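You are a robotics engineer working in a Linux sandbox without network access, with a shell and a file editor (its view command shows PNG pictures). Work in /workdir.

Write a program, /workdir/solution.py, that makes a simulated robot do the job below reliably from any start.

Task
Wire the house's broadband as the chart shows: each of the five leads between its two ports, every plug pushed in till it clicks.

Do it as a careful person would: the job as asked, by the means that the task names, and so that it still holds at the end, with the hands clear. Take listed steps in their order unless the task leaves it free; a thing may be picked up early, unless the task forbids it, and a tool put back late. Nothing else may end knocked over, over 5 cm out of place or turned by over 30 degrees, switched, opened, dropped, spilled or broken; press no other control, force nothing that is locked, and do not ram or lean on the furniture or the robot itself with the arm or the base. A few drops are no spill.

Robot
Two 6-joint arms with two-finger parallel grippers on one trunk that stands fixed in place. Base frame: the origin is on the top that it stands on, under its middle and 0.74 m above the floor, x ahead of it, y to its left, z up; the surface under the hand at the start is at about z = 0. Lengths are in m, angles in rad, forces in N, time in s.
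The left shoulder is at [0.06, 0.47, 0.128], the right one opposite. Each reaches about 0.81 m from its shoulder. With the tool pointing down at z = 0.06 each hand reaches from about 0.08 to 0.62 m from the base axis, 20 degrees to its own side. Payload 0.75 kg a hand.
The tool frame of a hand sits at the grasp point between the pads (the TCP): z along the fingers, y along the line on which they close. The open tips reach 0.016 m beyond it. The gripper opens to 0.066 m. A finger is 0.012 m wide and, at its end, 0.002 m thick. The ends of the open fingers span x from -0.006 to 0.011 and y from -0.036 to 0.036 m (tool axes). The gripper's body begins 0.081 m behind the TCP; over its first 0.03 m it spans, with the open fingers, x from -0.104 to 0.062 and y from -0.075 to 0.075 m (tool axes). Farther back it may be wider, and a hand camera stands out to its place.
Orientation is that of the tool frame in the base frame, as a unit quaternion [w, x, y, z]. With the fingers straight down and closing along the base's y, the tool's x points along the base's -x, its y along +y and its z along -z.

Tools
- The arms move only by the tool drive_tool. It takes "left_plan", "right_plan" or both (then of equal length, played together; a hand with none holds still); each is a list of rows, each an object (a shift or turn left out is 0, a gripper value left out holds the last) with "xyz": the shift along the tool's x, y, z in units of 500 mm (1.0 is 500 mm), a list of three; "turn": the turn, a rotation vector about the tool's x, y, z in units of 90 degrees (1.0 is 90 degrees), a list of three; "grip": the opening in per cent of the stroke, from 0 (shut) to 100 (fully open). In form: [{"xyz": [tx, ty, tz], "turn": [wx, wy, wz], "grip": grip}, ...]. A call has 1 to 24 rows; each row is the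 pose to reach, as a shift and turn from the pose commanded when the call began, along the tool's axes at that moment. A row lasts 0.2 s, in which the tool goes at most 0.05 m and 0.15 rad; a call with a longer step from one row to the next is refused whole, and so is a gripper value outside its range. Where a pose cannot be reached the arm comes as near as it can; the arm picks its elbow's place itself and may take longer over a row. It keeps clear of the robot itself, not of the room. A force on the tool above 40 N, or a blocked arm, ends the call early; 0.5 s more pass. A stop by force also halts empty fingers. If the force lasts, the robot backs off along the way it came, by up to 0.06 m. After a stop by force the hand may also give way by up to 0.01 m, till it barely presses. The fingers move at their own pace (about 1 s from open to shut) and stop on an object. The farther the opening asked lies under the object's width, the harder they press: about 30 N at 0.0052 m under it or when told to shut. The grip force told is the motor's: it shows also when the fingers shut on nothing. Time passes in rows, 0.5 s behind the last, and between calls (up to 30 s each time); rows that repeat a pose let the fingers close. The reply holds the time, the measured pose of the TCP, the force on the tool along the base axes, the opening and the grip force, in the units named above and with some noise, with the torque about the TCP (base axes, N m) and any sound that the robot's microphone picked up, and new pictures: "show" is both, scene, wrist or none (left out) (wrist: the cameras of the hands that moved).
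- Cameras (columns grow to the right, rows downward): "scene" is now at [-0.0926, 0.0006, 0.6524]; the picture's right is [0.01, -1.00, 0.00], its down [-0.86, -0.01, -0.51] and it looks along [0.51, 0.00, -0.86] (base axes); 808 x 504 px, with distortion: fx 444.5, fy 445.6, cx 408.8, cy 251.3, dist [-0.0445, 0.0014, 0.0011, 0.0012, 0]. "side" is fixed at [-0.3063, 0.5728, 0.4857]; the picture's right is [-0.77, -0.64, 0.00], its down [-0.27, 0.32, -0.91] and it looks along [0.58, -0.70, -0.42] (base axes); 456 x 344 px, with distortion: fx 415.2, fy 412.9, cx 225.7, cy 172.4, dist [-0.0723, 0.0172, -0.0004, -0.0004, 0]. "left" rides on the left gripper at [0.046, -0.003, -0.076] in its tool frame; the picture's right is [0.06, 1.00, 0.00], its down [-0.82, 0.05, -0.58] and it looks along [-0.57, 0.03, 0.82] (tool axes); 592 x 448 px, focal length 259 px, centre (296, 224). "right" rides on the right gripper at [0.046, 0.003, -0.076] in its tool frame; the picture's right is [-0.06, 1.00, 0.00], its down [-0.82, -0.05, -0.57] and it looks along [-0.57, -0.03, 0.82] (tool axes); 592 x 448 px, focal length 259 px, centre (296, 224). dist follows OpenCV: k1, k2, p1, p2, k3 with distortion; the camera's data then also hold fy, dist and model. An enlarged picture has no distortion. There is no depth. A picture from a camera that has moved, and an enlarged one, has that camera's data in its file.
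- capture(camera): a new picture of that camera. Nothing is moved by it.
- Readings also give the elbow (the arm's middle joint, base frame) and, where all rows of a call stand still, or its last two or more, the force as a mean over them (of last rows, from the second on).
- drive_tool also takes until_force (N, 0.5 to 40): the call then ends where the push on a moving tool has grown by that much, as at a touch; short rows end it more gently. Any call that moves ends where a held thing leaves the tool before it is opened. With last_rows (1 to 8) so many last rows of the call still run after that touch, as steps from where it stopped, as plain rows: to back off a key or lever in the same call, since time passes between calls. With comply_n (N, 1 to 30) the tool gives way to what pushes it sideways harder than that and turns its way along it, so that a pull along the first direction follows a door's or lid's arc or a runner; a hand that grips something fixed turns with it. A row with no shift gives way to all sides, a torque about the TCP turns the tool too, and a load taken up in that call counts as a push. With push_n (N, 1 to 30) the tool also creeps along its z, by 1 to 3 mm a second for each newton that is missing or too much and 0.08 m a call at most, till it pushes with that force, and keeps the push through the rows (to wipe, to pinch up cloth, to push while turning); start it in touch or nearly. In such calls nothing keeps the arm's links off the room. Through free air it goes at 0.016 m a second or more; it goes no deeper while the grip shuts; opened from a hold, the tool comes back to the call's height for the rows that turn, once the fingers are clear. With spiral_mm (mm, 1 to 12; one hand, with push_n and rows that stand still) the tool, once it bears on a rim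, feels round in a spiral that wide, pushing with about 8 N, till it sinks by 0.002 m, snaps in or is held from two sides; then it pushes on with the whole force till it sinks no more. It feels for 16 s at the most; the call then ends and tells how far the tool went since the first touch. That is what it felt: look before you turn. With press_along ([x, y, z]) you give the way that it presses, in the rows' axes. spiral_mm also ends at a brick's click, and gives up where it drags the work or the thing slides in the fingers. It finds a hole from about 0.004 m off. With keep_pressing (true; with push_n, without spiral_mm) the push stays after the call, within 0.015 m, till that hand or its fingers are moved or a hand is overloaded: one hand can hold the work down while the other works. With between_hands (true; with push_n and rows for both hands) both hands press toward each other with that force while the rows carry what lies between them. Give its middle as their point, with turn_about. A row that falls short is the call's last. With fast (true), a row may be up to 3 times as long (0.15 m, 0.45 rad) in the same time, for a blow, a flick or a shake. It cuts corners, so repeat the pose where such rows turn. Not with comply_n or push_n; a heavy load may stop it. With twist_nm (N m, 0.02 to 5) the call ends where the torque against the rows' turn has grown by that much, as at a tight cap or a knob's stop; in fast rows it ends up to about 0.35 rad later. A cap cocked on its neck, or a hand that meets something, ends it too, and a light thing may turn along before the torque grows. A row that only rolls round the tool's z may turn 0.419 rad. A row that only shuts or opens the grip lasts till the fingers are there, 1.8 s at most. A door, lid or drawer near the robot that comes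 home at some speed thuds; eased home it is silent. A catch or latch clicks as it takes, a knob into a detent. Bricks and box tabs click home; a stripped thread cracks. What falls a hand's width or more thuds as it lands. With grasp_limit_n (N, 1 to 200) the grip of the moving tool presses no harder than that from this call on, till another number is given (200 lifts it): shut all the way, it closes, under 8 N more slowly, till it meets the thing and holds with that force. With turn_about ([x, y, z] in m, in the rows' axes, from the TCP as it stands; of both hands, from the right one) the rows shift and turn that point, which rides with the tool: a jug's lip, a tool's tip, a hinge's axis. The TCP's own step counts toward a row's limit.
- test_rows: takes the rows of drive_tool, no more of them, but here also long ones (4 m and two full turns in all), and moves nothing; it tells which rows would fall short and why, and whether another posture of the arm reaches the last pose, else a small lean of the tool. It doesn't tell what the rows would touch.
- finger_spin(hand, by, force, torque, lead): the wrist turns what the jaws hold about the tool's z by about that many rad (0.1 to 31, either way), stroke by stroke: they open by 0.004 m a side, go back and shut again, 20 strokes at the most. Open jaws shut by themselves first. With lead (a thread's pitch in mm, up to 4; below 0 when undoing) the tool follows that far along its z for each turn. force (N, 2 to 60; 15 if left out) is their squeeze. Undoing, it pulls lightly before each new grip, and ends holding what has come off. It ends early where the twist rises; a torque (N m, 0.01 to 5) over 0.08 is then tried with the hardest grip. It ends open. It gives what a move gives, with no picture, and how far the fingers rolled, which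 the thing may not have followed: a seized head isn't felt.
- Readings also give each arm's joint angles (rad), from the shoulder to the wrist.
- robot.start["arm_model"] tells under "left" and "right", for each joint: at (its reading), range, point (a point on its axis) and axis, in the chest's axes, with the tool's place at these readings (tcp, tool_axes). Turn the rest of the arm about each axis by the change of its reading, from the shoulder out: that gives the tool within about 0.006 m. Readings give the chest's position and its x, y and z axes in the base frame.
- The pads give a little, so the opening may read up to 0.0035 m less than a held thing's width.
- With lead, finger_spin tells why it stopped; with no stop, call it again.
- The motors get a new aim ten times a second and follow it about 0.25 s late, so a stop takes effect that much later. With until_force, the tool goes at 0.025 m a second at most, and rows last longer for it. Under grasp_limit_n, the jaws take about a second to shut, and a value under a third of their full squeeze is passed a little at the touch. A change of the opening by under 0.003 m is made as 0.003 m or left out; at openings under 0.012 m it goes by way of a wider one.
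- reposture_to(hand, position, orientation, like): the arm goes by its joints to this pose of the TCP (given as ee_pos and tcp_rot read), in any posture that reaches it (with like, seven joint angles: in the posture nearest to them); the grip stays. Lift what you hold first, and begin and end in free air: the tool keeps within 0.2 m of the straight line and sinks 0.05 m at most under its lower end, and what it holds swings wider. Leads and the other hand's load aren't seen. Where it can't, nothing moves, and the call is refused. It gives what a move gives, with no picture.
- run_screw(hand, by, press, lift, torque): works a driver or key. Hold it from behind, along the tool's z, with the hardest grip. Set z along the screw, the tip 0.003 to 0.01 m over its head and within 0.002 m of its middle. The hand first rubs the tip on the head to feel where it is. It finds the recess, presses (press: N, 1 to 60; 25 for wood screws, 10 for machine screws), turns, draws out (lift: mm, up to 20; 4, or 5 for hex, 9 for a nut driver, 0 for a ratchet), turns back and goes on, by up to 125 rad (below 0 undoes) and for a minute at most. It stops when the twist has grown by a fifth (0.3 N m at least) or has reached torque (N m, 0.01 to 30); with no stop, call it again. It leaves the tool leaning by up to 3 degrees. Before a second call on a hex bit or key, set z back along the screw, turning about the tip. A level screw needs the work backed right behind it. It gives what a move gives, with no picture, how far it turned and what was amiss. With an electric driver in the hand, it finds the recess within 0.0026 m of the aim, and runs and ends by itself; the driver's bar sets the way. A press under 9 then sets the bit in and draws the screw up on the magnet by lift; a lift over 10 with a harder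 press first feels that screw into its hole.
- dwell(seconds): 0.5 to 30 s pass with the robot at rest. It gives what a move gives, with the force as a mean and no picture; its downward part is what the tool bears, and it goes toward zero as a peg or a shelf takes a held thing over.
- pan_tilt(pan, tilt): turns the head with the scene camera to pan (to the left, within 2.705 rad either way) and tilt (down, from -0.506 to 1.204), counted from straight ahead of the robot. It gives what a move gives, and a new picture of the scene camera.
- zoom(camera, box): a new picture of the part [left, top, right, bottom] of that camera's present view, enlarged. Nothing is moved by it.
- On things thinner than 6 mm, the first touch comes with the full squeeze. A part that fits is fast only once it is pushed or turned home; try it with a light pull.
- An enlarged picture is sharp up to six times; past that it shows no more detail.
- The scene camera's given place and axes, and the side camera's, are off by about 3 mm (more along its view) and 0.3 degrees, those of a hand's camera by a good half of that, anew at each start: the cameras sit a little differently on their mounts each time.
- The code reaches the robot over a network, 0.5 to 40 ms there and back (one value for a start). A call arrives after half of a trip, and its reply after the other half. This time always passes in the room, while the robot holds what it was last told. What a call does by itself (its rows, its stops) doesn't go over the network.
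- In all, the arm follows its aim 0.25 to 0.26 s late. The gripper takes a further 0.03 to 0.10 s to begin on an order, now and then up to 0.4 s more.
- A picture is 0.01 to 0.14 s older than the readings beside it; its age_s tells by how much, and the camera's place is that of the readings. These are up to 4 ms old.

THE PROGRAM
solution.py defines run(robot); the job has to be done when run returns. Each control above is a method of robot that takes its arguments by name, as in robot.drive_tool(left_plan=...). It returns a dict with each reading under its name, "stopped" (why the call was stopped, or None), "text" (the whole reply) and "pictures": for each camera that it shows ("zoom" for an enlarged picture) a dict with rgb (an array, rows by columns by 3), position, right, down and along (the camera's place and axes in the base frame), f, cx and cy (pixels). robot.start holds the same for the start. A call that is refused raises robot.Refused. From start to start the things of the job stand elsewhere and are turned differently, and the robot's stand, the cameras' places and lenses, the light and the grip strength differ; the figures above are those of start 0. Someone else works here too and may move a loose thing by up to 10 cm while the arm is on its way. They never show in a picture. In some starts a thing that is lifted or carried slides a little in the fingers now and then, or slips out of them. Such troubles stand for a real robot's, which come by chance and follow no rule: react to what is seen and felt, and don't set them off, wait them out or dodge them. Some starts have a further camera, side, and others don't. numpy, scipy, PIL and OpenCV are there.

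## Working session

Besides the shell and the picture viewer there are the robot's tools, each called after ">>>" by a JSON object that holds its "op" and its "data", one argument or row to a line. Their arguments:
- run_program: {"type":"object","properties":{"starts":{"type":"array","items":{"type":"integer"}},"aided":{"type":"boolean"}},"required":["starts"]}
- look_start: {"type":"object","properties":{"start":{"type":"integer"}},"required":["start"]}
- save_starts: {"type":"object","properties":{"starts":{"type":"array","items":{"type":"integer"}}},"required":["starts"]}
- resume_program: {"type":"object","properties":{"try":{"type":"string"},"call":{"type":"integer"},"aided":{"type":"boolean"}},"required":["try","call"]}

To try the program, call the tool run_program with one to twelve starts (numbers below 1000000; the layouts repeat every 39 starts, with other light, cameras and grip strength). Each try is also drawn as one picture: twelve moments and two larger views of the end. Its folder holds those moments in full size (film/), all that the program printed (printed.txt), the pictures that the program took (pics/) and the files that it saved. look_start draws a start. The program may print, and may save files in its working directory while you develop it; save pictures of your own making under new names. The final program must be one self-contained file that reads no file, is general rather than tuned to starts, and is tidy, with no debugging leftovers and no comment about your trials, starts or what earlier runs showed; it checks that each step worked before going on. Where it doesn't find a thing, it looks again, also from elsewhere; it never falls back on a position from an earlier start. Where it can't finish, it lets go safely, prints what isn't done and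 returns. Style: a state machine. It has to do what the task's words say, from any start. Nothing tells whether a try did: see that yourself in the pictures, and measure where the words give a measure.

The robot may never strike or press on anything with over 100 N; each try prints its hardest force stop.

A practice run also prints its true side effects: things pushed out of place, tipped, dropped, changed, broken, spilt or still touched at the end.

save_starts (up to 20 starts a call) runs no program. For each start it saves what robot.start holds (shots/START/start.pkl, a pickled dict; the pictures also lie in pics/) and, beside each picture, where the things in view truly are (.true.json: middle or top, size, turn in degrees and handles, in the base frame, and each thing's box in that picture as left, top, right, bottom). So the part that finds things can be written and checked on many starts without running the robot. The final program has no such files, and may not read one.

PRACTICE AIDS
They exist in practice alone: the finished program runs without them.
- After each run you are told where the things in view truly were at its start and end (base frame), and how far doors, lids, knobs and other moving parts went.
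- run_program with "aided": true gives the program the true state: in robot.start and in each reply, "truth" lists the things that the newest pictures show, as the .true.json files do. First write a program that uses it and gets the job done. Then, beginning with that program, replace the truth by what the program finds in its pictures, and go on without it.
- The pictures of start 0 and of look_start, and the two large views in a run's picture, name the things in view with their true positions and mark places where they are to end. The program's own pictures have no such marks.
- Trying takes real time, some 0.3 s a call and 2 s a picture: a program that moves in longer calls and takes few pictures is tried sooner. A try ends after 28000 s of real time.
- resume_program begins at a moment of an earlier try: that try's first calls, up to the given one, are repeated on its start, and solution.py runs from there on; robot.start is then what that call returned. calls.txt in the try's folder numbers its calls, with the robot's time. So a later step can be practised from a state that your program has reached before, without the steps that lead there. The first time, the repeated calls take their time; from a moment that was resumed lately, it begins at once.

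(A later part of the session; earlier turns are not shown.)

```bash
cd /workdir; cat src/f_job.py
```

```text
# -------------------------------------------------------------------- the job

LEANS = np.array([30, 25, 35, 20, 40]) * DEG
CARRY_HEIGHT = 0.088
HEAD_POSES = [(0, 0.9), (0.3, 0.9), (-0.3, 0.9), (0, 0.7), (0, 1.1)]
PUSHES = (6, 9, 12, 13, 17, 21, 25, 29)
SQUARE = np.r_[3 * MM, 1.5 * MM, 1.5 * MM, [0.3 * DEG] * 3]
CENTRED = np.r_[1.2 * MM, 0.4 * MM, 0.4 * MM, 0.6 * DEG, 0.7 * DEG, 0.6 * DEG]
ENTERED = 3.6 * MM
MOST_ROUNDS = 14


def grasp_pose(lean, back=0.0):
    """The tool in a plug's frame, with the finger ends just above the table and behind the boot's front."""
    corners = FINGER_TIP @ tool_turn(lean).T
    return pose((-5.7 * MM - back - corners[:, 0].max(), 0, -4.8 * MM - corners[:, 2].min()), tool_turn(lean))


def ahead(T, distance):
    return T @ pose((distance, 0, 0))


def level(T):
    return flat_pose(*T[:3, 3], yaw_of(T))


@dataclass
class Step:
    """One errand: an arm takes a plug to its port, or to a place on the table."""
    plug: Plug
    port: str
    arm: Arm
    grasp: np.ndarray
    cost: float
    place: np.ndarray = None


class Job:
    """The state machine. Each state does its part, checks it and gives the next state."""

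    def __init__(self, robot):
        self.robot, self.head = robot, Head(robot)
        self.arms = [Arm(robot, "left"), Arm(robot, "right")]
        self.board = self.chart = self.table = self.step = self.arm = self.held = None
        self.wired, self.failures, self.rounds, self.attempts = set(), [], 0, 0

    def run(self):
        state = self.clear_view
        while state:
            trace("state", state.__name__)
            try:
                state = state()
            except (Trouble, self.robot.Refused) as trouble:
                print(f"{state.__name__}: {trouble}")
                trace("trouble", state.__name__, str(trouble))
                state = self.recover if self.step and state != self.recover else None
        if self.chart is None:
            print("Not done: no lead is wired.")
        for colour, ports in (self.chart or {}).items():
            for port in set(ports) - self.wired:
                print(f"Not done: the {colour} lead is not in {port}.")

    # Getting to know the place

    def clear_view(self):
        for arm in self.arms:
            arm.park()
        return self.find_board

    def find_board(self):
        for pan, tilt in HEAD_POSES:
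            self.head.turn(pan, tilt)
            self.board = find_board(self.head.zoom(grid([0.33, 0.53], [-0.42, 0.38], [PORT_HEIGHT])))
            if self.board is not None:
                trace("board", self.board[:3, 3], yaw_of(self.board))
                return self.read_chart
        raise Trouble("the ports were not found")

    def read_chart(self):
        corners = move(self.board, grid([CHART_BEHIND], [-0.36, 0.24], [-0.03, 0.32]))
        for pan, tilt in HEAD_POSES:
            self.head.turn(pan, tilt)
            self.chart = read_chart(self.head.zoom(corners), self.board)
            if self.chart:
                return self.calibrate
        raise Trouble("the chart could not be read")

    def calibrate(self):
        """Each hand looks at its fingers and at the ports, to learn how it lies beside its readings."""
        for arm in self.arms:
            middle = PORTS["LAN 2"] + 0.01 if arm.sign > 0 else (PORTS["ROOM 2"] + PORTS["ROOM 3"]) / 2
            fingers = arm.find_fingers()
            for back, aside in ((0.12, 0), (0.15, 0.02), (0.10, 0.01)):
                place = self.board @ pose((-back, middle + arm.sign * aside, 0.045), tool_turn(25 * DEG))
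                arm.go(place)
                fingers = fingers or arm.find_fingers()
                view, hidden = arm.look(move(self.board, [0, middle, 0]), 1.8)
                fit = sight_ports(view, hidden, arm.camera, self.board, PORTS, np.r_[[8 * MM] * 3, 2 * DEG, 2 * DEG, 3 * DEG])
                if fingers and fit.share() > 0.8 and fit.agree.sum() > 200:
                    break
            else:
                arm.park()
                raise Trouble(f"the {arm.side} hand did not see the ports")
            arm.correct(view, self.board @ inv(fit.T))
            trace("calibrated", arm.side, np.r_[arm.offset, rotvec(arm.twist)], view=view, fits=[fit])
            arm.park()
        return self.survey

    # Choosing what to do next

    def survey(self):
        self.step = None
        self.rounds += 1
        if len(self.wired) == len(PORTS):
            return None
        if self.rounds > MOST_ROUNDS:
            raise Trouble("too many tries")
        for pan, tilt in HEAD_POSES:
            self.head.turn(pan, tilt)
            views = [self.head.zoom(grid([0.06, self.board[0, 3]], ys, [0])) for ys in ([-0.52, 0.03], [-0.03, 0.52])]
            self.table = Survey(views, self.board)
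            steps = [step for colour in self.chart for step in self.steps_for(colour)]
            trace("survey", survey=self.table, steps=steps)
            if steps:
                self.step = min(steps, key=lambda step: step.cost)
                self.arm = self.step.arm
                trace("step", self.step.plug.colour, self.step.port, self.arm.side, self.step.place is not None)
                return self.hover
        raise Trouble("no loose plug was found")

    def loose_plugs(self, colour):
        plugs = [plug for plug in self.table.plugs[colour] if plug.score > (0.7 if colour == "grey" else 0.6)]
        return [plug for plug in plugs if self.table.at(self.table.open, move(plug.T, BOOT.mean(0))) > 0.5]

    def steps_for(self, colour):
        ports = [port for port in self.chart[colour] if port not in self.wired]
        plugs = self.loose_plugs(colour)[:len(ports)]
        if len(plugs) == 2:
            left = plugs[0].T[:3, 1] + plugs[1].T[:3, 1]
            pairs = zip(sorted(plugs, key=lambda plug: -plug.T[:3, 3] @ left), ports)
        else:
            pairs = itertools.product(plugs, ports)
        steps = []
        for plug, port in pairs:
            step = self.direct_step(plug, port) or self.staging_step(plug, port)
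            if step:
                way = norm(port_pose(self.board, port)[:2, 3] - plug.T[:2, 3])
                step.cost += way / 0.1 + 10 * self.table.crowding(plug.T, colour) + 3 * (len(plugs) < len(ports))
                step.cost += 2 * len(ports) + 2 * self.failures.count(port)
                steps.append(step)
        return steps

    def port_ease(self, arm, port, grasp):
        seat = port_pose(self.board, port)
        return arm.ease(seat @ grasp, ahead(seat, -0.05) @ grasp)

    def direct_step(self, plug, port):
        steps = []
        for arm, (rank, lean) in itertools.product(self.arms, enumerate(LEANS)):
            grasp = grasp_pose(lean)
            ease = min(arm.ease(plug.T @ grasp, above(plug.T, 0.05) @ grasp), self.port_ease(arm, port, grasp))
            if ease > 0.3:
                lever = abs(port_pose(self.board, port)[1, 3] - arm.chain.points[0][1])
                steps.append(Step(plug, port, arm, grasp, 1 - ease + 0.05 * rank + lever))
        return min(steps, key=lambda step: step.cost, default=None)

    def staging_step(self, plug, port):
        """A step that lays the plug down where an arm that reaches its port can take it."""
        grasps = [grasp_pose(lean) for lean in LEANS]
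        taker = max(self.arms, key=lambda arm: self.port_ease(arm, port, grasps[0]))
        arm, grasp = max(itertools.product(self.arms, grasps), key=lambda pair: pair[0].ease(
            plug.T @ pair[1], above(plug.T, 0.05) @ pair[1]))
        if arm.ease(plug.T @ grasp) == 0:
            return None
        places = [flat_pose(x, y, LYING_HEIGHT, yaw) for x, y, yaw in grid(
            self.board[0, 3] - np.arange(0.08, 0.2, 0.015), np.arange(-0.12, 0.121, 0.015), [0])]
        costs = [10 * self.table.crowding(place, plug.colour, 8 * MM) + norm(place[:2, 3] - plug.T[:2, 3]) / 0.1
                 for place in places]
        for k in np.argsort(costs):
            spare = pose((0, 0.02 * taker.sign, 0))
            if arm.ease(places[k] @ grasp) > 0.5 and taker.ease(inv(spare) @ places[k] @ grasps[0]) > 0.7:
                return Step(plug, port, arm, grasp, 2.0, places[k])
        return None

    # Taking a plug

    def see_plug(self, expected, reach, turn):
        """Looks for the step's plug on the table, near where it is expected. Gives its pose."""
        arm, colour = self.arm, self.step.plug.colour
        view, hidden = arm.look(move(expected, BOOT.mean(0)), 2.5)
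        arm.white = np.median(view.rgb[hidden < 0.5], 0)
        to_camera = inv(view.T)
        T = to_camera @ expected
        tones = Tones(view, arm.white, T[2, 3], hidden)
        across = np.arange(-reach, reach + MM, 1.3 * MM)
        shifts = grid(across, across, np.array([-0.3, 0, 0.3]) * reach) @ to_camera[:3, :3].T
        poses = [T @ pose(turn=(0, 0, yaw)) for yaw in np.arange(-turn, turn + DEG, 6 * DEG)]
        score, T = best_poses(tones, poses, shifts, colour, 1)[0]
        fit, contacts = fit_plug(tones, T, colour, [5 * MM] * 3 + [5 * DEG, 5 * DEG, 6 * DEG], 4 * MM)
        trace("plug", score, contacts, fit.share(), difference(expected, view.T @ fit.T), view=view, fits=[fit])
        if score < 0.6 or fit.share() < 0.5:
            raise Trouble(f"the {colour} plug is not where it was seen")
        return view.T @ fit.T

    def hover(self):
        arm, step = self.arm, self.step
        place = step.plug.T @ pose((0.005, 0, 0.024)) @ step.grasp
        if arm.go(above(place, 0.09), place, opening=0.044):
            raise Trouble("the hand was stopped on its way to the plug")
        step.plug.T = level(self.see_plug(step.plug.T, 0.02, 12 * DEG))
        return self.descend

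    def descend(self):
        arm, plug, held = self.arm, self.step.plug, inv(self.step.grasp)
        allowance = [1.5 * MM, 1.2 * MM, 1.0 * MM, 3 * DEG, 3 * DEG, 3 * DEG]
        arm.go(above(plug.T, 0.014) @ self.step.grasp, opening=0.025)
        arm.settle(held, above(plug.T, 0.012), np.multiply(allowance, [1, 1, 3, 1, 1, 1]), 3)
        plug.T = level(self.see_plug(plug.T, 0.006, 6 * DEG))
        arm.nudge(held, above(plug.T, 0.005), allowance)
        arm.settle(held, plug.T, allowance, 3)
        error = difference(plug.T, arm.tool @ held)
        trace("down", error, arm.force)
        if abs(error[1]) > 4 * MM or error[2] > 5 * MM:
            raise Trouble("the fingers did not get down beside the plug")
        return self.grasp

    def grasp(self):
        arm = self.arm
        arm.grip(0)
        trace("width", arm.width)
        if not 0.0118 < arm.width < 0.0145:
            raise Trouble("the fingers did not close on the plug alone")
        error = difference(self.step.plug.T, arm.tool @ inv(self.step.grasp))
        self.held = inv(self.step.grasp) @ pose((-error[0], 0, -error[2]))
        return self.lift

    def see_held(self, view, reach):
        """Finds anew how the plug sits in the fingers."""
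        arm, colour = self.arm, self.step.plug.colour
        if arm.width < 0.009:
            raise Trouble("the plug has slipped out of the fingers")
        T = inv(arm.camera) @ self.held
        tones = Tones(view, arm.white, T[2, 3])
        fit, contacts = fit_plug(tones, T, colour, [3 * MM, 2 * MM, 3 * MM, 1 * DEG, 10 * DEG, 1 * DEG], reach)
        trace("held", contacts, fit.share(), difference(self.held, arm.camera @ fit.T),
              difference(inv(self.step.grasp), arm.camera @ fit.T), view=view, fits=[fit])
        if not contacts:
            raise Trouble("the plug does not sit in the fingers as it should")
        self.held = arm.camera @ fit.T

    def lift(self):
        arm = self.arm
        plug = arm.tool @ self.held
        if arm.go(above(arm.tool, CARRY_HEIGHT - plug[2, 3]), pace=0.02):
            raise Trouble("the lead is caught")
        if self.step.place is not None:
            return self.lay_down
        self.see_held(arm.look(move(arm.tool @ self.held, CONTACTS), 3.5)[0], 6 * MM)
        return self.carry

    def lay_down(self):
        arm, place = self.arm, self.step.place
        arm.go(above(place, CARRY_HEIGHT - LYING_HEIGHT) @ inv(self.held), above(place, 0.012) @ inv(self.held), pace=0.025)
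        arm.settle(self.held, above(place, 0.002), [5 * MM, 5 * MM, 2 * MM] + [5 * DEG] * 3, 2)
        return self.let_go

    # Plugging it in

    def tip_error(self):
        """Where the held plug's tip lies in the frame of its port."""
        return difference(port_pose(self.board, self.step.port), self.arm.tool @ self.held @ TIP)

    def carry(self):
        arm, port = self.arm, port_pose(self.board, self.step.port)
        tip = inv(self.held @ TIP)
        via = above(ahead(port, -0.035), CARRY_HEIGHT - PORT_HEIGHT)
        clear = min(-0.035 - move(inv(port), (arm.tool @ self.held @ TIP)[:3, 3])[0], 0)
        if arm.go(pose(port[:3, 0] * clear) @ arm.tool, via @ tip, ahead(port, -0.024) @ tip, pace=0.022):
            raise Trouble("the lead is caught")
        self.attempts = 0
        arm.nudge(self.held @ TIP, ahead(port, -0.018), SQUARE)
        self.sight(4 * MM, 24)
        return self.line_up

    def sight(self, spread, least):
        """Sees the held plug and its port in one picture, and corrects the poses of both."""
        arm, port = self.arm, self.step.port
        view, hidden = arm.look(move(arm.tool @ self.held, CONTACTS + [0, 0, 0.004]), 3.5)
        self.see_held(view, 5 * MM)
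        hidden = np.maximum(hidden, plug_mask(view, inv(arm.camera) @ self.held))
        fit = sight_ports(view, hidden, arm.camera, self.board, [port], np.r_[[spread] * 3, [spread / 0.25] * 3])
        before = arm.tool
        if fit.agree.sum() >= least and fit.share() > 0.6:
            arm.correct(view, self.board @ inv(fit.T))
        trace("sight", fit.agree.sum(), fit.share(), difference(before, arm.tool), self.tip_error(), view=view, fits=[fit])
        if least > 20 and (fit.agree.sum() < least or fit.share() <= 0.6):
            raise Trouble(f"{port} is not in sight")

    def line_up(self):
        """Brings the tip near the port in short steps, first squaring the plug and then centring it."""
        arm, port, tip = self.arm, port_pose(self.board, self.step.port), self.held @ TIP
        for depth in (-14, -11, -9):
            arm.nudge(tip, ahead(port, depth * MM), SQUARE)
            if depth > -14 and (np.abs(self.tip_error()[3:]) < 0.6 * DEG).all():
                break
        self.sight(1.2 * MM, 16)
        for _ in range(7):
            error = self.tip_error()
            if error[0] > -3 * MM and (np.abs(error[1:]) < 1.7 * CENTRED[1:]).all():
                break
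            arm.nudge(self.held @ TIP, ahead(port, min(error[0] + 3.5 * MM, -1.2 * MM)), CENTRED)
        self.sight(0.6 * MM, 10)
        arm.unloaded = arm.lead()
        trace("before", self.tip_error())
        return self.enter

    def enter(self):
        arm, port, tip = self.arm, port_pose(self.board, self.step.port), self.held @ TIP
        self.attempts += 1
        for depth in (1.5 * MM, 3.5 * MM, 4.5 * MM):
            if self.tip_error()[0] < ENTERED:
                arm.nudge(tip, ahead(port, depth), CENTRED)
                trace("enter", self.tip_error(), arm.force)
        for force in (3, 5, 7):
            if self.tip_error()[0] < ENTERED:
                arm.press(tip, port, force)
                trace("try", force, self.tip_error(), arm.force)
        if self.tip_error()[0] >= ENTERED:
            return self.push_home
        arm.relax()
        if self.attempts == 4:
            raise Trouble(f"the plug did not go into {self.step.port}")
        arm.go(ahead(port, -0.024) @ inv(tip), pace=0.01)
        self.sight(1.5 * MM, 16)
        return self.line_up

    def push_home(self):
        arm, port = self.arm, port_pose(self.board, self.step.port)
        arm.clicked = False
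        for force in PUSHES:
            arm.press(self.held @ TIP, port, force)
            trace("push", force, self.tip_error(), arm.force, arm.clicked)
            if arm.clicked:
                break
        arm.relax()
        if not arm.clicked:
            raise Trouble(f"the plug did not click into {self.step.port}")
        self.wired.add(self.step.port)
        return self.let_go

    def let_go(self):
        arm = self.arm
        arm.grip(0.022)
        self.held = None
        arm.go(pose(arm.tool[:3, 2] * -0.012) @ above(arm.tool, 0.03), pace=0.012)
        arm.park()
        return self.survey

    def recover(self):
        """Gets the hand free after a step that failed, with what it holds laid down."""
        arm = self.arm
        self.failures.append(self.step.port)
        arm.relax()
        if self.held is not None and arm.width > 0.003:
            plug = arm.tool @ self.held
            if plug[2, 3] > 0.03:
                back = min(-0.09 - move(inv(self.board), plug[:3, 3])[0], 0)
                plug = pose(self.board[:3, 0] * back) @ plug
                arm.go(plug @ inv(self.held), pace=0.015)
                arm.go(flat_pose(*plug[:2, 3], 0.012, yaw_of(plug)) @ inv(self.held), pace=0.015)
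        return self.let_go


def run(robot):
    Job(robot).run()
```

```bash
cd /workdir; cat src/b_board.py src/c_plug.py src/d_survey.py src/d_chart.py
```

```text
# ------------------------------------------------------------------ the board
# Its frame: origin in the middle of the port LAN 2, x into the ports, y to the left, z up.

PORTS = {"LINE": 181.2 * MM, "WAN": 80 * MM}
PORTS.update({f"LAN {k + 1}": (34 - 34 * k) * MM for k in range(4)})
PORTS.update({f"ROOM {k + 1}": (-165.7 - 42 * k) * MM for k in range(4)})
PORT_Y = np.array(list(PORTS.values()))
FACE_STEP = np.array([-1 if name[1:3] == "AN" else 1 for name in PORTS])  # the router's face is the dark one
PORT_HEIGHT = 0.055
BOARD_ENDS = (-0.345, 0.25)


def port_pose(board, name):
    return board @ pose((0, PORTS[name], 0))


def port_edges(names):
    """The edges of these ports' holes and frames, tagged with the port's number."""
    edges = Edges()
    for number, name in enumerate(PORTS):
        if name not in names:
            continue
        y = PORTS[name]
        for x, w, h, step in ((-0.4 * MM, 6.5 * MM, 4.5 * MM, 1), (0, 11 * MM, 8.5 * MM, FACE_STEP[number])):
            for s in (-1, 1):
                edges.line((x, y + s * w, -0.85 * h), (x, y + s * w, 0.85 * h), (0, s, 0), 8, step, 3 * MM, number)
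                edges.line((x, y - 0.85 * w, s * h), (x, y + 0.85 * w, s * h), (0, 0, s), 10, step, 3 * MM, number)
    return edges.table()


def port_scores(view, poses, table, hidden=None):
    """For each pose of the board (to the camera): how much of these edges the picture shows."""
    middle = poses[len(poses) // 2]
    table = table[view.inside(view.pixels(move(middle, table[:, :3])), -view.width / 3)][1::4]
    if len(table) == 0:
        return np.zeros(len(poses))
    points = (table[:, None, :3] + [[-1.2 * MM], [1.2 * MM]] * table[:, None, 6:9]).astype(np.float32)
    distance = move(middle, table[:, :3])[:, 2].mean()
    grey = logs(blur(view.rgb.mean(2), max(0.6, 0.5 * MM * view.f / distance)))
    scores = []
    for part in np.array_split(poses.astype(np.float32), len(poses) // 2000 + 1):
        pixels = view.pixels(np.einsum("nij,pkj->npki", part[:, :3, :3], points, optimize=True)
                             + part[:, None, None, :3, 3])
        tones, usable = sample(grey, pixels), view.inside(pixels)
        if hidden is not None:
            usable &= sample(hidden, pixels) < 0.5
        steps = (tones[..., 1] - tones[..., 0]) * table[:, 9]
        scores.append(((steps.clip(-0.3, 0.3) - 0.05) * usable.all(2)).sum(1))
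    return np.concatenate(scores)


def shifted(poses, shifts):
    """Each pose moved by each shift."""
    out = np.repeat(np.asarray(poses), len(shifts), 0)
    out[:, :3, 3] += np.tile(shifts, (len(poses), 1))
    return out


def find_board(view):
    """The board's pose from a picture of the head camera, or None."""
    to_camera = inv(view.T)
    xs, ys = np.arange(0.25, 0.65, MM), np.arange(-0.6, 0.6, MM)
    places = np.c_[grid(xs, ys), np.full(len(xs) * len(ys), PORT_HEIGHT)]
    grey = logs(blur(view.rgb.mean(2), 0.7))

    def tone(dy, dz):
        return sample(grey, view.pixels(move(to_camera, places + [0, dy * MM, dz * MM]))).reshape(len(xs), len(ys))

    frame = np.min([tone(9, 0), tone(-9, 0), tone(0, 6.7), tone(0, -6.7)], 0)
    holes = (frame - np.max([tone(3, 0), tone(-3, 0)], 0)).clip(0, 0.4)
    candidates = []
    for yaw in np.arange(-15, 15.1, 0.4) * DEG:
        total = sum(np.roll(holes, (round(np.sin(yaw) * y / MM), -round(np.cos(yaw) * y / MM)), (0, 1)) for y in PORT_Y)
        i, j = np.unravel_index(total.argmax(), total.shape)
        candidates.append(to_camera @ flat_pose(xs[i], ys[j], PORT_HEIGHT, yaw))
    table = port_edges(PORTS)
    T = candidates[port_scores(view, np.array(candidates), table).argmax()]
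    fit = fit_edges(view, T, lambda _: table, (T, [0.01, 0.01, 1e-4, 1e-3, 1e-3, 0.05]), np.array([2.5, 1.5, 1]) * MM)
    found = sum(fit.share(number) > 0.4 for number in range(len(PORTS)))
    return view.T @ fit.T if found >= 9 and fit.share() > 0.6 else None


def sight_ports(view, hidden, camera, board, names, spread):
    """Fits these ports in a picture of a hand's camera. spread tells how far the tool's pose may be off."""
    to_camera, in_tool = inv(camera), camera @ inv(view.T) @ board
    reach = 3 * spread[0]
    across = np.linspace(-reach, reach, 1 + 2 * int(np.ceil(reach / MM)))
    turns = np.arange(-int(spread[5] / DEG), int(spread[5] / DEG) + 1) * 2.5 * DEG
    shifts = grid(across, across, [-reach / 2, 0, reach / 2])
    poses = shifted([to_camera @ pose(turn=(0, 0, turn)) @ in_tool for turn in turns], shifts)
    table = port_edges(names)
    scores = port_scores(view, poses, table, hidden) - 0.5 * (np.tile(norm(shifts), len(turns)) / reach) ** 2
    prior = to_camera @ in_tool, spread_at(inv(in_tool), spread)
    return fit_edges(view, poses[scores.argmax()], lambda _: table, prior, np.array([2, 1.4, 1, 0.7]) * MM, hidden)


# ------------------------------------------------------------------ the plugs
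# A plug's frame: origin in the middle of the boot's front face, x to the tip, z on the contacts' side.

NOSE = np.array([[-2, -5.9, -4], [13, 5.9, 4]]) * MM
BOOT = np.array([[-24, -7, -6], [0, 7, 6]]) * MM
TAIL = np.array([[-60, -3.5, -3.5], [-24, 3.5, 3.5]]) * MM
TIP = pose((NOSE[1, 0], 0, 0))
CONTACTS = np.array([10.25, 0, 4.05]) * MM
CONTACT_YS = (np.arange(8) - 3.5) * 1.03 * MM
LYING_HEIGHT = BOOT[1, 2]
BOOT_SIDE, BOOT_FRONT, BOOT_BACK, NOSE_SIDE, NOSE_TIP, SLEEVE, CONTACT_SIDE, CONTACT_END = range(8)

# Hues as log(red / green) and log(blue / green), less those of the table top.
HUES = {"grey": (-0.06, 0.13), "blue": (-0.45, 0.62), "green": (-0.60, -0.39),
        "yellow": (0.13, -1.05), "red": (1.0, 0.03)}


def hue_of(tones):
    return tones[..., [0, 2]] - tones[..., 1:2]


def likeness(tones, colour):
    """From 0 to 1: how much these tones (logs less the table's) look like a lead's colour."""
    aim = np.array(HUES[colour], np.float32)
    size, hue = norm(aim), hue_of(tones)
    part = hue @ aim / size ** 2
    off = np.abs(hue @ (aim[::-1] * [1, -1]).astype(np.float32)) / size
    like = ((part - (0.5 if colour == "yellow" else 0.25)) / 0.3).clip(0, 1) * (2 - off / (0.05 + 0.13 * size)).clip(0, 1)
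    if colour == "grey":
        like *= (3.2 - part).clip(0, 1) * ((tones[..., 1] + 1.3) / 0.3).clip(0, 1)
    return like


def behind(eye, points, box):
    """Which points this box hides from the eye."""
    rays = eye - points + 1e-9
    a, b = (box[0] - points) / rays, (box[1] - points) / rays
    leave = np.maximum(a, b).min(1)
    return (leave > np.minimum(a, b).max(1)) & (leave > 0.002)


def outline_box(edges, eye, box, radius, tags):
    """Adds the outline of a box with rounded edges; tags are for its long, front and back edges."""
    middle, half = box.mean(0), (box[1] - box[0]) / 2 - radius
    for axis, signs in itertools.product(range(3), itertools.product((-1, 1), repeat=2)):
        corner, along = np.insert(signs, axis, 0), np.eye(3)[axis]
        place = middle + corner * half
        outward = unit(np.cross(along, eye - place))
        outward *= np.sign(outward @ corner)
        tag = tags[0] if axis == 0 else tags[1] if corner[0] > 0 else tags[2]
        if tag is not None and (outward * corner >= 0).all():
            place, span = place + radius * outward, 0.9 * half[axis] * along
            edges.line(place - span, place + span, outward, 14 if axis == 0 else 9, tag=tag)


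def plug_edges(T, contacts=False):
    """The edges that a plug shows to a camera when its pose to the camera is T."""
    eye, edges = inv(T)[:3, 3], Edges()
    outline_box(edges, eye, BOOT, 1.7 * MM, (BOOT_SIDE, BOOT_FRONT, BOOT_BACK))
    outline_box(edges, eye, NOSE, 0.4 * MM, (NOSE_SIDE, NOSE_TIP, None))
    across = unit(np.cross([1, 0, 0], eye))
    for s in (-across, across):
        edges.line([-26 * MM, 0, 0] + 4.5 * MM * s, [-33 * MM, 0, 0] + 3.2 * MM * s, s, 6, tag=SLEEVE)
    if contacts:
        x, _, z = CONTACTS
        for y, s in itertools.product(CONTACT_YS, (-1, 1)):
            side, end = y + s * 0.335 * MM, x + s * 2.2 * MM
            edges.line((x - 1.5 * MM, side, z), (x + 1.5 * MM, side, z), (0, s, 0), 2, 1, 0.35 * MM, CONTACT_SIDE)
            edges.line((end, y - 1e-5, z), (end, y + 1e-5, z), (s, 0, 0), 1, 1, 0.6 * MM, CONTACT_END)
    table = edges.table()
    points, on_boot = table[:, :3], table[:, 11] <= BOOT_BACK
    hidden = np.where(on_boot, behind(eye, points, NOSE.clip([0, -1, -1], 1)) | behind(eye, points, TAIL),
                      behind(eye, points, BOOT + [[-0.4 * MM], [0.4 * MM]]))
    return table[~hidden]


class Tones:
    """A picture as tones relative to the table top, smoothed to suit things at this distance."""

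    def __init__(self, view, white, distance, hidden=None):
        self.view, self.hidden = view, hidden
        self.image = logs(blur(view.rgb, max(0.6, 0.35 * MM * view.f / distance))) - logs(white)

    def at(self, T, points, shifts=None):
        """Tones at a model's points, for each shift (camera's axes) if given, and whether they are in sight."""
        points = move(T, points).astype(np.float32)
        if shifts is not None:
            points = points + shifts.astype(np.float32)[:, None]
        pixels = self.view.pixels(points).astype(np.float32)
        usable = self.view.inside(pixels)
        if self.hidden is not None:
            usable &= sample(self.hidden, pixels) < 0.5
        return sample(self.image, pixels), usable


def plug_scores(tones, T, shifts, colour, gap=1.3 * MM):
    """How well a plug of this colour shows at pose T, moved by each of the shifts: up to 1."""
    table = plug_edges(T)[::2]
    tag = table[:, 11]
    inner, usable = tones.at(T, table[:, :3] - gap * table[:, 6:9], shifts)
    outer, _ = tones.at(T, table[:, :3] + gap * table[:, 6:9], shifts)
    on_nose = np.isin(tag, (NOSE_SIDE, NOSE_TIP))
    fits = np.where(on_nose, np.maximum(likeness(inner, "grey"), 0.5 * (tag == NOSE_TIP)), likeness(inner, colour))
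    step = inner - outer
    contrast = (norm(hue_of(step)) / np.where(on_nose, 0.12, 0.6 * norm(np.array(HUES[colour]))))
    contrast = np.maximum(contrast, np.abs(step[..., 1]) / (0.3 if colour == "grey" else 0.8)).clip(0, 1)
    score = (fits * (0.25 + 0.75 * contrast) * usable).mean(1)
    nose, _ = tones.at(T, grid([3.5 * MM, 6.5 * MM], [-2.5 * MM, 2.5 * MM], [3 * MM]), shifts)
    boot, _ = tones.at(T, grid(np.array([-20, -12, -4]) * MM, [-3.5 * MM, 3.5 * MM], [5 * MM]), shifts)
    paler = ((nose[..., 2].mean(1) - np.median(boot[..., 2], 1)) / (0.1 if colour == "blue" else 0.25)).clip(0, 1)
    return 0.6 * score + 0.2 * likeness(boot, colour).mean(1) + 0.2 * likeness(nose, "grey").mean(1) * paler


def find_contacts(view, T, reach):
    """Moves a plug's pose onto the stripes of its contacts. Gives that pose and the match, up to 1."""
    step, tones, best = 0.1 * MM, logs(view.rgb[..., 2]), (T, -1.0)
    xs, ys = np.arange(-36, 28) * step, np.arange(-54, 55) * step
    stripes = np.abs(ys[:, None] - CONTACT_YS).min(1) < 0.335 * MM
    pattern = -blur(np.outer(np.abs(xs) < 2.2 * MM, stripes), 1.5)
    more = int(reach / step)
    xs, ys = np.arange(-36 - more, 28 + more) * step, np.arange(-54 - more, 55 + more) * step
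    for scale in (0.94, 1, 1.06):
        P = pose(move(T, CONTACTS) * (scale - 1)) @ T
        plane = sample(tones, view.pixels(move(P, CONTACTS + grid(xs, ys, [0])))).reshape(len(xs), len(ys))
        match = cv2.matchTemplate(plane - blur(plane, 8), pattern - blur(pattern, 8), cv2.TM_CCOEFF_NORMED)
        i, j = np.unravel_index(match.argmax(), match.shape)
        if match[i, j] > best[1]:
            found = move(P, CONTACTS + [(i - more) * step, (j - more) * step, 0])
            here = move(P, CONTACTS)
            best = pose(found * here[2] / found[2] - here) @ P, float(match[i, j])
    return best


def best_poses(tones, poses, shifts, colour, count):
    """The best few (score, pose) among the poses moved by the shifts, no two of them alike."""
    found = []
    for T in poses:
        scores = plug_scores(tones, T, shifts, colour)
        found.append((float(scores.max()), pose(shifts[scores.argmax()]) @ T))
    kept = []
    for score, T in sorted(found, key=lambda entry: -entry[0]):
        if all(norm(difference(T, other) * [1, 1, 1, 0.02, 0.02, 0.02]) > 2.5 * MM for _, other in kept):
            kept.append((score, T))
    return kept[:count]


def fit_plug(tones, T, colour, spread, reach):
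    """Refines a plug's pose in a close picture; spread tells how far each coordinate may be off.
    Gives the fit, and whether the contacts show."""
    view, prior = tones.view, (T, np.array(spread, float))
    anchored, match = find_contacts(view, T, reach)
    if match < 0.55:
        return fit_edges(view, T, plug_edges, prior, np.array([1.8, 1.3, 0.9, 0.6]) * MM, tones.hidden), False
    pitches = np.arange(-30, 31, 2) * DEG
    poses = [anchored @ pose(CONTACTS, (0, pitch, 0)) @ pose(-CONTACTS) for pitch in pitches]
    across = np.linspace(-4, 4, 9) * MM
    steps = [norm(tones.at(P, grid([-1.5 * MM], across, [5.9 * MM]))[0].mean(0)
                  - tones.at(P, grid([4 * MM], across, [4 * MM]))[0].mean(0)) for P in poses]
    scores = [plug_scores(tones, P, np.zeros((1, 3)), colour, 0.7 * MM)[0] for P in poses]
    T = poses[np.argmax(scores + 0.2 * np.array(steps) / max(steps) - 0.1 * pitches ** 2)]
    reaches = np.array([1, 0.8, 0.6, 0.4, 0.3]) * MM
    return fit_edges(view, T, lambda P: plug_edges(P, True), prior, reaches, tones.hidden), True


def plug_mask(view, T):
    """What a plug at this pose hides in a picture."""
    mask = np.zeros((view.height, view.width), np.uint8)
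    for box in (NOSE, BOOT):
        corners = view.pixels(move(T, grid(*(box + [[-0.3 * MM], [0.3 * MM]]).T)))
        cv2.fillConvexPoly(mask, cv2.convexHull(corners.round().astype(np.int32)), 1)
    return mask.astype(np.float32)


# ------------------------------------------------- what the head camera shows

BOARD_FRONT = 0.02                # how far the wooden base stands out before the ports
TABLE = (0.04, 0.62, -0.56, 0.56)  # the part of the top that is searched: x from, x to, y from, y to


class Head:
    def __init__(self, robot):
        self.robot, self.view, self.angles = robot, None, None

    def turn(self, pan, tilt):
        if (pan, tilt) != self.angles:
            self.view, self.angles = View(self.robot.pan_tilt(pan=pan, tilt=tilt)["pictures"]["scene"]), (pan, tilt)

    def zoom(self, points):
        """An enlarged picture that holds these points."""
        pixels = self.view.pixels(move(inv(self.view.T), points))
        size = np.array([self.view.width, self.view.height])
        half = size / 2 * np.clip((np.ptp(pixels, axis=0) / size).max(), 1 / 6, 1)
        middle = ((pixels.min(0) + pixels.max(0)) / 2).clip(half, size - half)
        box = np.r_[middle - half, middle + half].round().astype(int).tolist()
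        return View(self.robot.zoom(camera="scene", box=box)["pictures"]["zoom"])


@dataclass
class Plug:
    colour: str
    T: np.ndarray
    score: float


class Survey:
    """The table as some pictures show it: where each lead's colour lies, and the loose plugs."""

    def __init__(self, views, board):
        self.xs, self.ys = np.arange(*TABLE[:2], MM), np.arange(*TABLE[2:], MM)
        self.places = grid(self.xs, self.ys, [LYING_HEIGHT]).reshape(len(self.xs), len(self.ys), 3)
        on_board = move(inv(board), self.places)
        beside = (on_board[..., 1] < BOARD_ENDS[0]) | (on_board[..., 1] > BOARD_ENDS[1])
        searched = (on_board[..., 0] < 0.025) | beside
        self.open = (on_board[..., 0] < -BOARD_FRONT) | beside
        margins = []
        for view in views:
            pixels = view.pixels(move(inv(view.T), self.places))
            margins.append(np.minimum(pixels, [view.width - 1, view.height - 1] - pixels).min(2))
        self.source = np.where(searched & (np.max(margins, 0) > 1), np.argmax(margins, 0), -1)
        self.white = np.median(np.concatenate([
            sample(view.rgb, view.pixels(move(inv(view.T), self.places[self.open & (self.source == k)][::17])))
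            for k, view in enumerate(views)]), 0)
        self.tones = [Tones(view, self.white, 0.75) for view in views]
        image = np.zeros(self.places.shape, np.float32)
        for k, tones in enumerate(self.tones):
            image[self.source == k] = tones.at(inv(tones.view.T), self.places[self.source == k])[0]
        self.maps = {colour: likeness(image, colour) for colour in HUES}
        self.plugs = {colour: self.find_plugs(colour) for colour in HUES}

    def find_plugs(self, colour):
        """The plugs of a colour, the clearest first."""
        thick = blur(self.maps[colour], 3.5)
        peaks = np.argwhere((thick > 0.55) & (thick == ndimage.maximum_filter(thick, 21)) & (self.source >= 0))
        taken, found = [], []
        for i, j in sorted(peaks.tolist(), key=lambda at: (not self.open[at[0], at[1]], -thick[at[0], at[1]])):
            place, tones = self.places[i, j], self.tones[self.source[i, j]]
            if len(taken) == 18 or any(norm(place - other) < 10 * MM for other in taken):
                continue
            taken.append(place)
            to_camera = inv(tones.view.T)
            poses = [to_camera @ pose(place, (0, 0, yaw)) @ pose(-BOOT.mean(0)) for yaw in np.arange(0, 360, 12) * DEG]
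            near = grid(np.arange(-12, 13, 2), np.arange(-12, 13, 2), [0])
            near = near[thick[(i + near[:, 0]).clip(0, len(self.xs) - 1), (j + near[:, 1]).clip(0, len(self.ys) - 1)] > 0.45]
            score, T = best_poses(tones, poses, near * MM @ to_camera[:3, :3].T, colour, 1)[0]
            if score > 0.4:
                poses = [T @ pose(turn=(0, 0, yaw)) for yaw in np.arange(-9, 10, 3) * DEG]
                near = grid(np.arange(-3, 3.1, 0.75), np.arange(-3, 3.1, 0.75), [0])
                score, T = best_poses(tones, poses, near * MM @ to_camera[:3, :3].T, colour, 1)[0]
                found.append(Plug(colour, tones.view.T @ T, score))
        plugs = []
        for plug in sorted(found, key=lambda plug: -plug.score):
            middle = move(plug.T, BOOT.mean(0))
            if plug.score > 0.55 and all(norm(move(other.T, BOOT.mean(0)) - middle) > 12 * MM for other in plugs):
                plugs.append(plug)
        return plugs

    def at(self, image, points):
        """A map's values at places on the table."""
        return sample(np.asarray(image, np.float32), (points[..., 1::-1] - [self.ys[0], self.xs[0]]) / MM)

    def crowding(self, T, colour, margin=0.0):
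        """From 0 up: how much of other leads lies on a plug at this pose, or where the fingers would come down."""
        points = grid(np.arange(-20 * MM - margin, 2 * MM + margin, MM), np.arange(-14 * MM - margin, 14.5 * MM + margin, MM), [0])
        others = np.max([self.at(self.maps[other], move(T, points)) for other in HUES if other not in (colour, "grey")], 0)
        return float(others.mean() / 0.2)


# ------------------------------------------------------------------ the chart

CHART_BEHIND = 0.205  # about how far it stands behind the ports


def outline(ink, width):
    """What some writing looks like, whatever its size."""
    rows, columns = np.nonzero(ink)
    ink = ink[rows.min():rows.max() + 1, columns.min():columns.max() + 1].astype(np.float32)
    small = blur(cv2.resize(ink, (width, 18), interpolation=cv2.INTER_AREA), 1).ravel()
    return unit(small - small.mean())


def text_match(ink, text):
    """How much this writing looks like the text: up to 1."""
    matches = []
    for font in (cv2.FONT_HERSHEY_SIMPLEX, cv2.FONT_HERSHEY_COMPLEX):
        page = cv2.putText(np.zeros((120, 400), np.uint8), text, (20, 90), font, 3, 255, 9)
        matches.append(outline(ink, 13 * len(text)) @ outline(page > 127, 13 * len(text)))
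    return max(matches)


def name_matches(ink):
    """How much a label looks like each port's name."""
    columns = np.flatnonzero(ink.any(0))
    widest = np.diff(columns).argmax()
    spaced = np.diff(columns)[widest] > 0.28 * ink.any(1).sum()
    parts = np.hsplit(ink, [columns[widest] + 1]) if spaced else [ink]
    return [np.mean([text_match(*pair) for pair in zip(parts, name.split())]) if len(parts) == len(name.split()) else 0
            for name in PORTS]


def read_chart(view, board):
    """The two ports of each lead, the left one first, as the chart gives them; None if it can't be read."""
    zs, ys = np.arange(0.36, -0.06, -MM), np.arange(0.45, -0.55, -MM)
    places = grid(zs, ys, [CHART_BEHIND])[:, ::-1]
    sheet = sample(blur(view.rgb, 0.5), view.pixels(move(inv(view.T) @ board, places))).reshape(len(zs), len(ys), 3)
    tones = logs(sheet) - logs(cv2.morphologyEx(blur(sheet, 1.5), cv2.MORPH_CLOSE, np.ones((45, 45), np.uint8)))
    _, marks, boxes, _ = cv2.connectedComponentsWithStats((tones.min(2) < -0.2).astype(np.uint8))
    bars = [k for k, (_, _, w, h, _) in enumerate(boxes) if 100 < w < 220 and 12 < h < w / 3]
    groups = [[k for k in bars if np.abs(boxes[k, [0, 2]] - boxes[first, [0, 2]]).max() < 20] for first in bars]
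    bars = max(groups, key=len, default=[])
    if len(bars) != len(HUES):
        return None
    _, letters, sizes, middles = cv2.connectedComponentsWithStats((tones.max(2) < -0.6).astype(np.uint8))
    hues, labels = [], []
    for bar in bars:
        rows, columns = np.nonzero(marks == bar)
        hues.append(hue_of(np.median(tones[rows, columns][columns < columns.min() + 15], 0)))
        for end, side in ((columns.min(), -1), (columns.max(), 1)):
            level = rows[np.abs(columns - end) < 12].mean()
            away = (middles[:, 0] - end) * side
            word = (away > 0) & (away < 135) & (np.abs(middles[:, 1] - level) < 13) & (np.abs(sizes[:, 3] - 25) < 14)
            if not word.any():
                return None
            labels.append(name_matches(word[letters]))
    match = np.array(labels)
    rows, chosen = linear_sum_assignment(-match)
    trace("chart", match[rows, chosen], match[rows, chosen] - np.sort(match, 1)[:, -2])
    if (match[rows, chosen] < np.maximum(match.max(1) - 0.1, 0.35)).any():
        return None
    names = np.array(list(PORTS))[chosen].reshape(-1, 2).tolist()
    _, colours = linear_sum_assignment(norm(np.array(hues)[:, None] - np.array(list(HUES.values()))))
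    return {list(HUES)[colour]: sorted(pair, key=lambda name: -PORTS[name]) for colour, pair in zip(colours, names)}
```

```bash
cd /workdir; cat dev/tr.py dev/build.py dev/lg.sh dev/vis.py dev/mont.py dev/ts.py; ls runs | tail -30; cat shots/0/pics/*scene*.true.json | head -c 3500
```

```text
import pickle,time,re
np.set_printoptions(precision=2,suppress=True,linewidth=250)
LOG=open('log.txt','w');NS=[0];NOW=[0.]
def _f(a):
    if isinstance(a,np.ndarray) and a.shape==(6,): return '['+' '.join('%.1f'%v for v in np.r_[a[:3]*1000,a[3:]/DEG])+']'
    if isinstance(a,(float,np.floating)): return '%.3g'%a
    return str(a)
def trace(tag,*a,view=None,fits=(),survey=None,steps=(),**k):
    s=''
    if tag=='nudge':
        print('      %.1f nudge'%NOW[0],*['['+' '.join('%.1f'%v for v in x*1000)+']' for x in a[:5]],_f(a[5]),file=LOG,flush=True);return
    if view is not None:
        im=np.ascontiguousarray(view.rgb[...,::-1].astype(np.uint8))
        for fit in fits:
            px=view.pixels(move(fit.T,fit.table[:,:3]))
            for p,v,g in zip(px,fit.visible,fit.agree):
                if abs(p).max()<5000: cv2.circle(im,(int(p[0]*8),int(p[1]*8)),8,(0,255,0) if g else (255,0,255) if v else (255,128,0),-1,cv2.LINE_AA,3)
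        NS[0]+=1;s='s%03d'%NS[0];cv2.imwrite('%s_%s.jpg'%(s,tag),im,[1,80])
    if survey is not None:
        im=np.zeros(survey.places.shape,np.float32)
        for j,t in enumerate(survey.tones):
            m=sample(t.view.rgb,t.view.pixels(move(inv(t.view.T),survey.places)))
            use=(survey.source==j)|((survey.source<0)&t.view.inside(t.view.pixels(move(inv(t.view.T),survey.places))))
            im[use]=m[use]
        im=np.ascontiguousarray(im[::-1,::-1,::-1].astype(np.uint8))
        P=lambda p:(int((survey.ys[-1]-p[1])*1000),int((survey.xs[-1]-p[0])*1000))
        for c,ps in survey.plugs.items():
            for p in ps:
                cv2.line(im,P(move(p.T,[.013,0,0])),P(move(p.T,[.03,0,0])),(255,0,255),1);cv2.putText(im,'%d'%(p.score*100),P(move(p.T,[.04,0,0])),0,.35,(0,0,0),1)
        NS[0]+=1;s='s%03d'%NS[0];cv2.imwrite('%s_%s.jpg'%(s,tag),im[90:,60:-60],[1,85])
        a=[' | '.join('%s>%s %s%s %.1f'%(t.plug.colour[:4],t.port,t.arm.side[0],'' if t.place is None else '*',t.cost) for t in steps)]
    print(('' if tag in('state','step','trouble') else '   ')+'%.1f'%NOW[0],tag,*map(_f,a),s,file=LOG,flush=True)
_note=Arm.note
def _n(self,reply):
    _note(self,reply);NOW[0]=reply['time_s']
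    for l in reply['text'].split('\n'):
        if not re.match(r'(left_|right_|time_s|chest|head p|left joints|right joints|stops so|stopped in|$)',l) and NOW[0]>0: trace('text',l[:200])
Arm.note=_n
import sys,glob,re
final='--final' in sys.argv
parts=[open(f).read() for f in sorted(glob.glob('/workdir/src/*.py'))]
extra=[open('/workdir/dev/'+f).read() for f in sys.argv[1:] if f[0]!='-']
s=''.join(parts)
if final:
    s=''.join(l for l in s.splitlines(True) if not l.strip().startswith('trace('))
    assert 'trace' not in s
elif not any('def trace' in e for e in extra): s+='\n\ndef trace(*a,**k): pass\n'
s+=''.join('\n\n'+e for e in extra)
compile(s,'solution.py','exec')
open('/workdir/solution.py','w').write(s)
#!/bin/bash
grep -E "^[0-9.]+ (step|trouble)|${2:-before|enter \[|try |push |stopped|text|regained}" /workdir/runs/$1/log.txt | sed 's/  */ /g; s/stopped stopped in row/stop/; s/; the commanded.*//' | cut -c1-${3:-150}
import sys,json,glob,os,pickle
sys.path.insert(0,'/workdir/dev')
import numpy as np,cv2
from mont import mont
np.set_printoptions(precision=2,suppress=True,linewidth=170)
def loadpic(p):
    p=p[:-4] if p.endswith('.png') else p
    d=json.load(open(p+'.json')); d['rgb']=cv2.imread(p+'.png')[...,::-1].copy(); return d
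def src(*names):
    g={"trace":lambda *a,**k:None,"__name__":"__main__"}
    for f in sorted(glob.glob('/workdir/src/*.py')):
        if not names or any(n in f for n in names): exec(compile(open(f).read(),f,'exec'),g)
    return g
def draw(view,fit,scale=1,im=None):
    if im is None:
        im=np.ascontiguousarray(view.rgb[...,::-1].astype(np.uint8))
        if scale!=1: im=cv2.resize(im,None,fx=scale,fy=scale,interpolation=cv2.INTER_CUBIC)
    px=view.pixels(fit.table[:,:3]@fit.T[:3,:3].T+fit.T[:3,3])
    for p,v,a in zip(px,fit.visible,fit.agree):
        p=(p+.5)*scale-.5
        if abs(p).max()<5000: cv2.circle(im,(int(p[0]*8),int(p[1]*8)),10,(0,255,0) if a else (255,0,255) if v else (255,128,0),-1,cv2.LINE_AA,3)
    return im
def raw(run,s):
    """the raw zoom picture that an annotated picture was drawn on"""
    a=cv2.imread(glob.glob(f'/workdir/runs/{run}/{s}_*.jpg')[0]);best=None
    for p in sorted(glob.glob(f'/workdir/runs/{run}/pics/*zoom.png')):
        b=cv2.imread(p)
        if b.shape==a.shape:
            d=np.abs(b[::8,::8].astype(int)-a[::8,::8]).mean()
            if best is None or d<best[0]: best=(d,p)
    return best[1]
import sys,cv2,numpy as np
def mont(ims,cols,scale=1,labels=None):
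    ims=[cv2.imread(i) if isinstance(i,str) else i for i in ims]
    h=max(i.shape[0] for i in ims); w=max(i.shape[1] for i in ims)
    rows=(len(ims)+cols-1)//cols
    out=np.zeros((rows*h,cols*w,3),np.uint8)
    for k,i in enumerate(ims):
        i=i.copy()
        if labels: cv2.putText(i,str(labels[k]),(5,int(22/scale)),0,0.7/scale,(0,0,255),max(1,int(2/scale)))
        out[k//cols*h:k//cols*h+i.shape[0],k%cols*w:k%cols*w+i.shape[1]]=i
    return cv2.resize(out,None,fx=scale,fy=scale,interpolation=cv2.INTER_AREA if scale<1 else cv2.INTER_CUBIC)
if __name__=='__main__':
    out,cols,scale=sys.argv[1],int(sys.argv[2]),float(sys.argv[3])
    fs=sys.argv[4:]
    cv2.imwrite(out,mont(fs,cols,scale,[f.split('/')[-1][:-4] if 'shots' not in f else f.split('/')[1] for f in fs]))
from vis import *
import time
G=src();G['trace']=print;globals().update(G)
for run in sorted(glob.glob('/workdir/runs/012_*')):
    n=int(run.split('start')[1]);Z=[View(loadpic(p)) for p in sorted(glob.glob(run+'/pics/*zoom.png'))]
    B=find_board(Z[0]);print('==',n,None if B is None else B[:3,3]*1000)
    if B is None: continue
    print(read_chart(Z[1],B))
    t0=time.time();S=Survey(Z[2:4],B);t0=time.time()-t0
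    tr={}
    for f in glob.glob(f'/workdir/shots/{n}/**/*.true.json',recursive=True):
        d=json.load(open(f));d=d['things'] if isinstance(d,dict) else d
        for t in d:
            if 'plug' in t['name']: tr[tuple(t['centre'])]=t
    out=[]
    for c,ps in S.plugs.items():
        for p in ps:
            m=move(p.T,[-.0105,0,0]);cand=[t for t in tr.values() if t['name'].startswith(c)]
            t=min(cand,key=lambda t:norm(m-t['centre'])) if cand else None
            out.append('%s %.2f (%d,%d,%d)'%(c[:3],p.score,*((m-t['centre'])[:2]*1000),wrap(yaw_of(p.T)-(t['yaw']+90)*DEG)/DEG) if t else c+'?')
    print(round(t0,1),' | '.join(out))
003_start0
004_start0
005_start0
006_start0
006_start6
007_start0
007_start1
007_start2
007_start6
008_start0
008_start6
009_start0
010_start0
011_start0
012_start1
012_start10
012_start3
012_start4
012_start5
012_start7
012_start8
012_start9
013_start0
013_start6
014_start0
015_start0
016_start0
{"time_s": 0.0, "things": [{"name": "grey lead", "centre": [0.264, 0.288, 0.003], "corners": [[0.191, 0.295, 0.002], [0.331, 0.202, 0.006], [0.37, 0.262, 0.006], [0.213, 0.353, 0.002]], "top_z": 0.006, "box": [191, 216, 294, 312]}, {"name": "grey plug", "centre": [0.388, 0.25, 0.006], "size": [0.014, 0.012, 0.047], "yaw": -123.0, "tilt": 90, "foot_top_z": [0.0, 0.012], "box": [261, 197, 283, 218]}, {"name": "grey plug", "centre": [0.349, 0.19, 0.006], "size": [0.014, 0.012, 0.047], "yaw": -123.0, "tilt": 90, "foot_top_z": [0.0, 0.012], "box": [292, 214, 313, 237]}, {"name": "blue lead", "centre": [0.191, -0.079, 0.004], "corners": [[0.122, -0.109, 0.002], [0.284, -0.123, 0.006], [0.302, -0.051, 0.006], [0.119, -0.043, 0.004]], "top_z": 0.007, "box": [429, 250, 490, 364]}, {"name": "blue plug", "centre": [0.323, -0.053, 0.006], "size":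 [0.014, 0.012, 0.047], "yaw": -94.0, "tilt": 90, "foot_top_z": [0.0, 0.012], "box": [436, 225, 444, 250]}, {"name": "blue plug", "centre": [0.306, -0.123, 0.006], "size": [0.014, 0.012, 0.047], "yaw": -90.0, "tilt": 90, "foot_top_z": [0.0, 0.012], "box": [477, 234, 487, 259]}, {"name": "green lead", "centre": [0.232, 0.116, 0.003], "corners": [[0.152, 0.124, 0.002], [0.307, 0.037, 0.006], [0.34, 0.101, 0.006], [0.175, 0.172, 0.002]], "top_z": 0.006, "box": [298, 230, 388, 337]}, {"name": "green plug", "centre": [0.359, 0.091, 0.006], "size": [0.014, 0.012, 0.047], "yaw": -117.0, "tilt": 90, "foot_top_z": [0.0, 0.012], "box": [350, 210, 368, 231]}, {"name": "green plug", "centre": [0.326, 0.027, 0.006], "size": [0.014, 0.012, 0.047], "yaw": -117.0, "tilt": 90, "foot_top_z": [0.0, 0.012], "box": [386, 224, 404, 248]}, {"name": "yellow lead", "centre": [0.129, -0.194, 0.003], "corners": [[0.049, -0.195, 0.002], [0.217, -0.258, 0.006], [0.238, -0.189, 0.006], [0.066, -0.144, 0.002]], "top_z": 0.006, "box": [502, 283, 571, 408]}, {"name": "yellow plug", "centre": [0.258, -0.195, 0.006], "size": [0.014, 0.012, 0.047], "yaw": -106.0, "tilt": 90, "foot_top_z": [0.0, 0.012], "box": [522, 258, 534, 284]}, {"name": "yellow plug", "centre": [0.238, -0.264, 0.006], "size": [0.014, 0.012, 0.047], "yaw": -107.0, "tilt": 90, "foot_top_z": [0.0, 0.012], "box": [565, 269, 577, 296]}, {"name": "red lead", "centre": [0.246, -0.072, 0.003], "corners": [[0.171, -0.042, 0.002], [0.173, -0.101, 0.002], [0.349, -0.108, 0.006], [0.349, -0.036, 0.006]], "top_z": 0.006, "box": [426, 226, 483, 331]}, {"name": "red plug", "centre": [0.37, -0.037, 0.006], "size": [0.014, 0.012, 0.047], "yaw": -91.0, "tilt": 90, "foot_top_z": [0.0, 0.012], "box": [426, 204, 435, 228]}, {"name": "red plug", "centre": [0.37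, -0.109, 0.006], "size": [0.014, 0.012, 0.047], "yaw": -91.0, "tilt": 90, "foot_top_z": [0.0, 0.012], "box": [466, 204, 476, 227]}, {"name": "wiring chart", "centre": [0.642, -0.084, 0.173], "size": [0.42, 0.125, 0.346], "yaw": -90.0, "tilt": 0, "foot_top_z": [0.0, 0.346], "box": [348, -19, 595, 134]}]}
```

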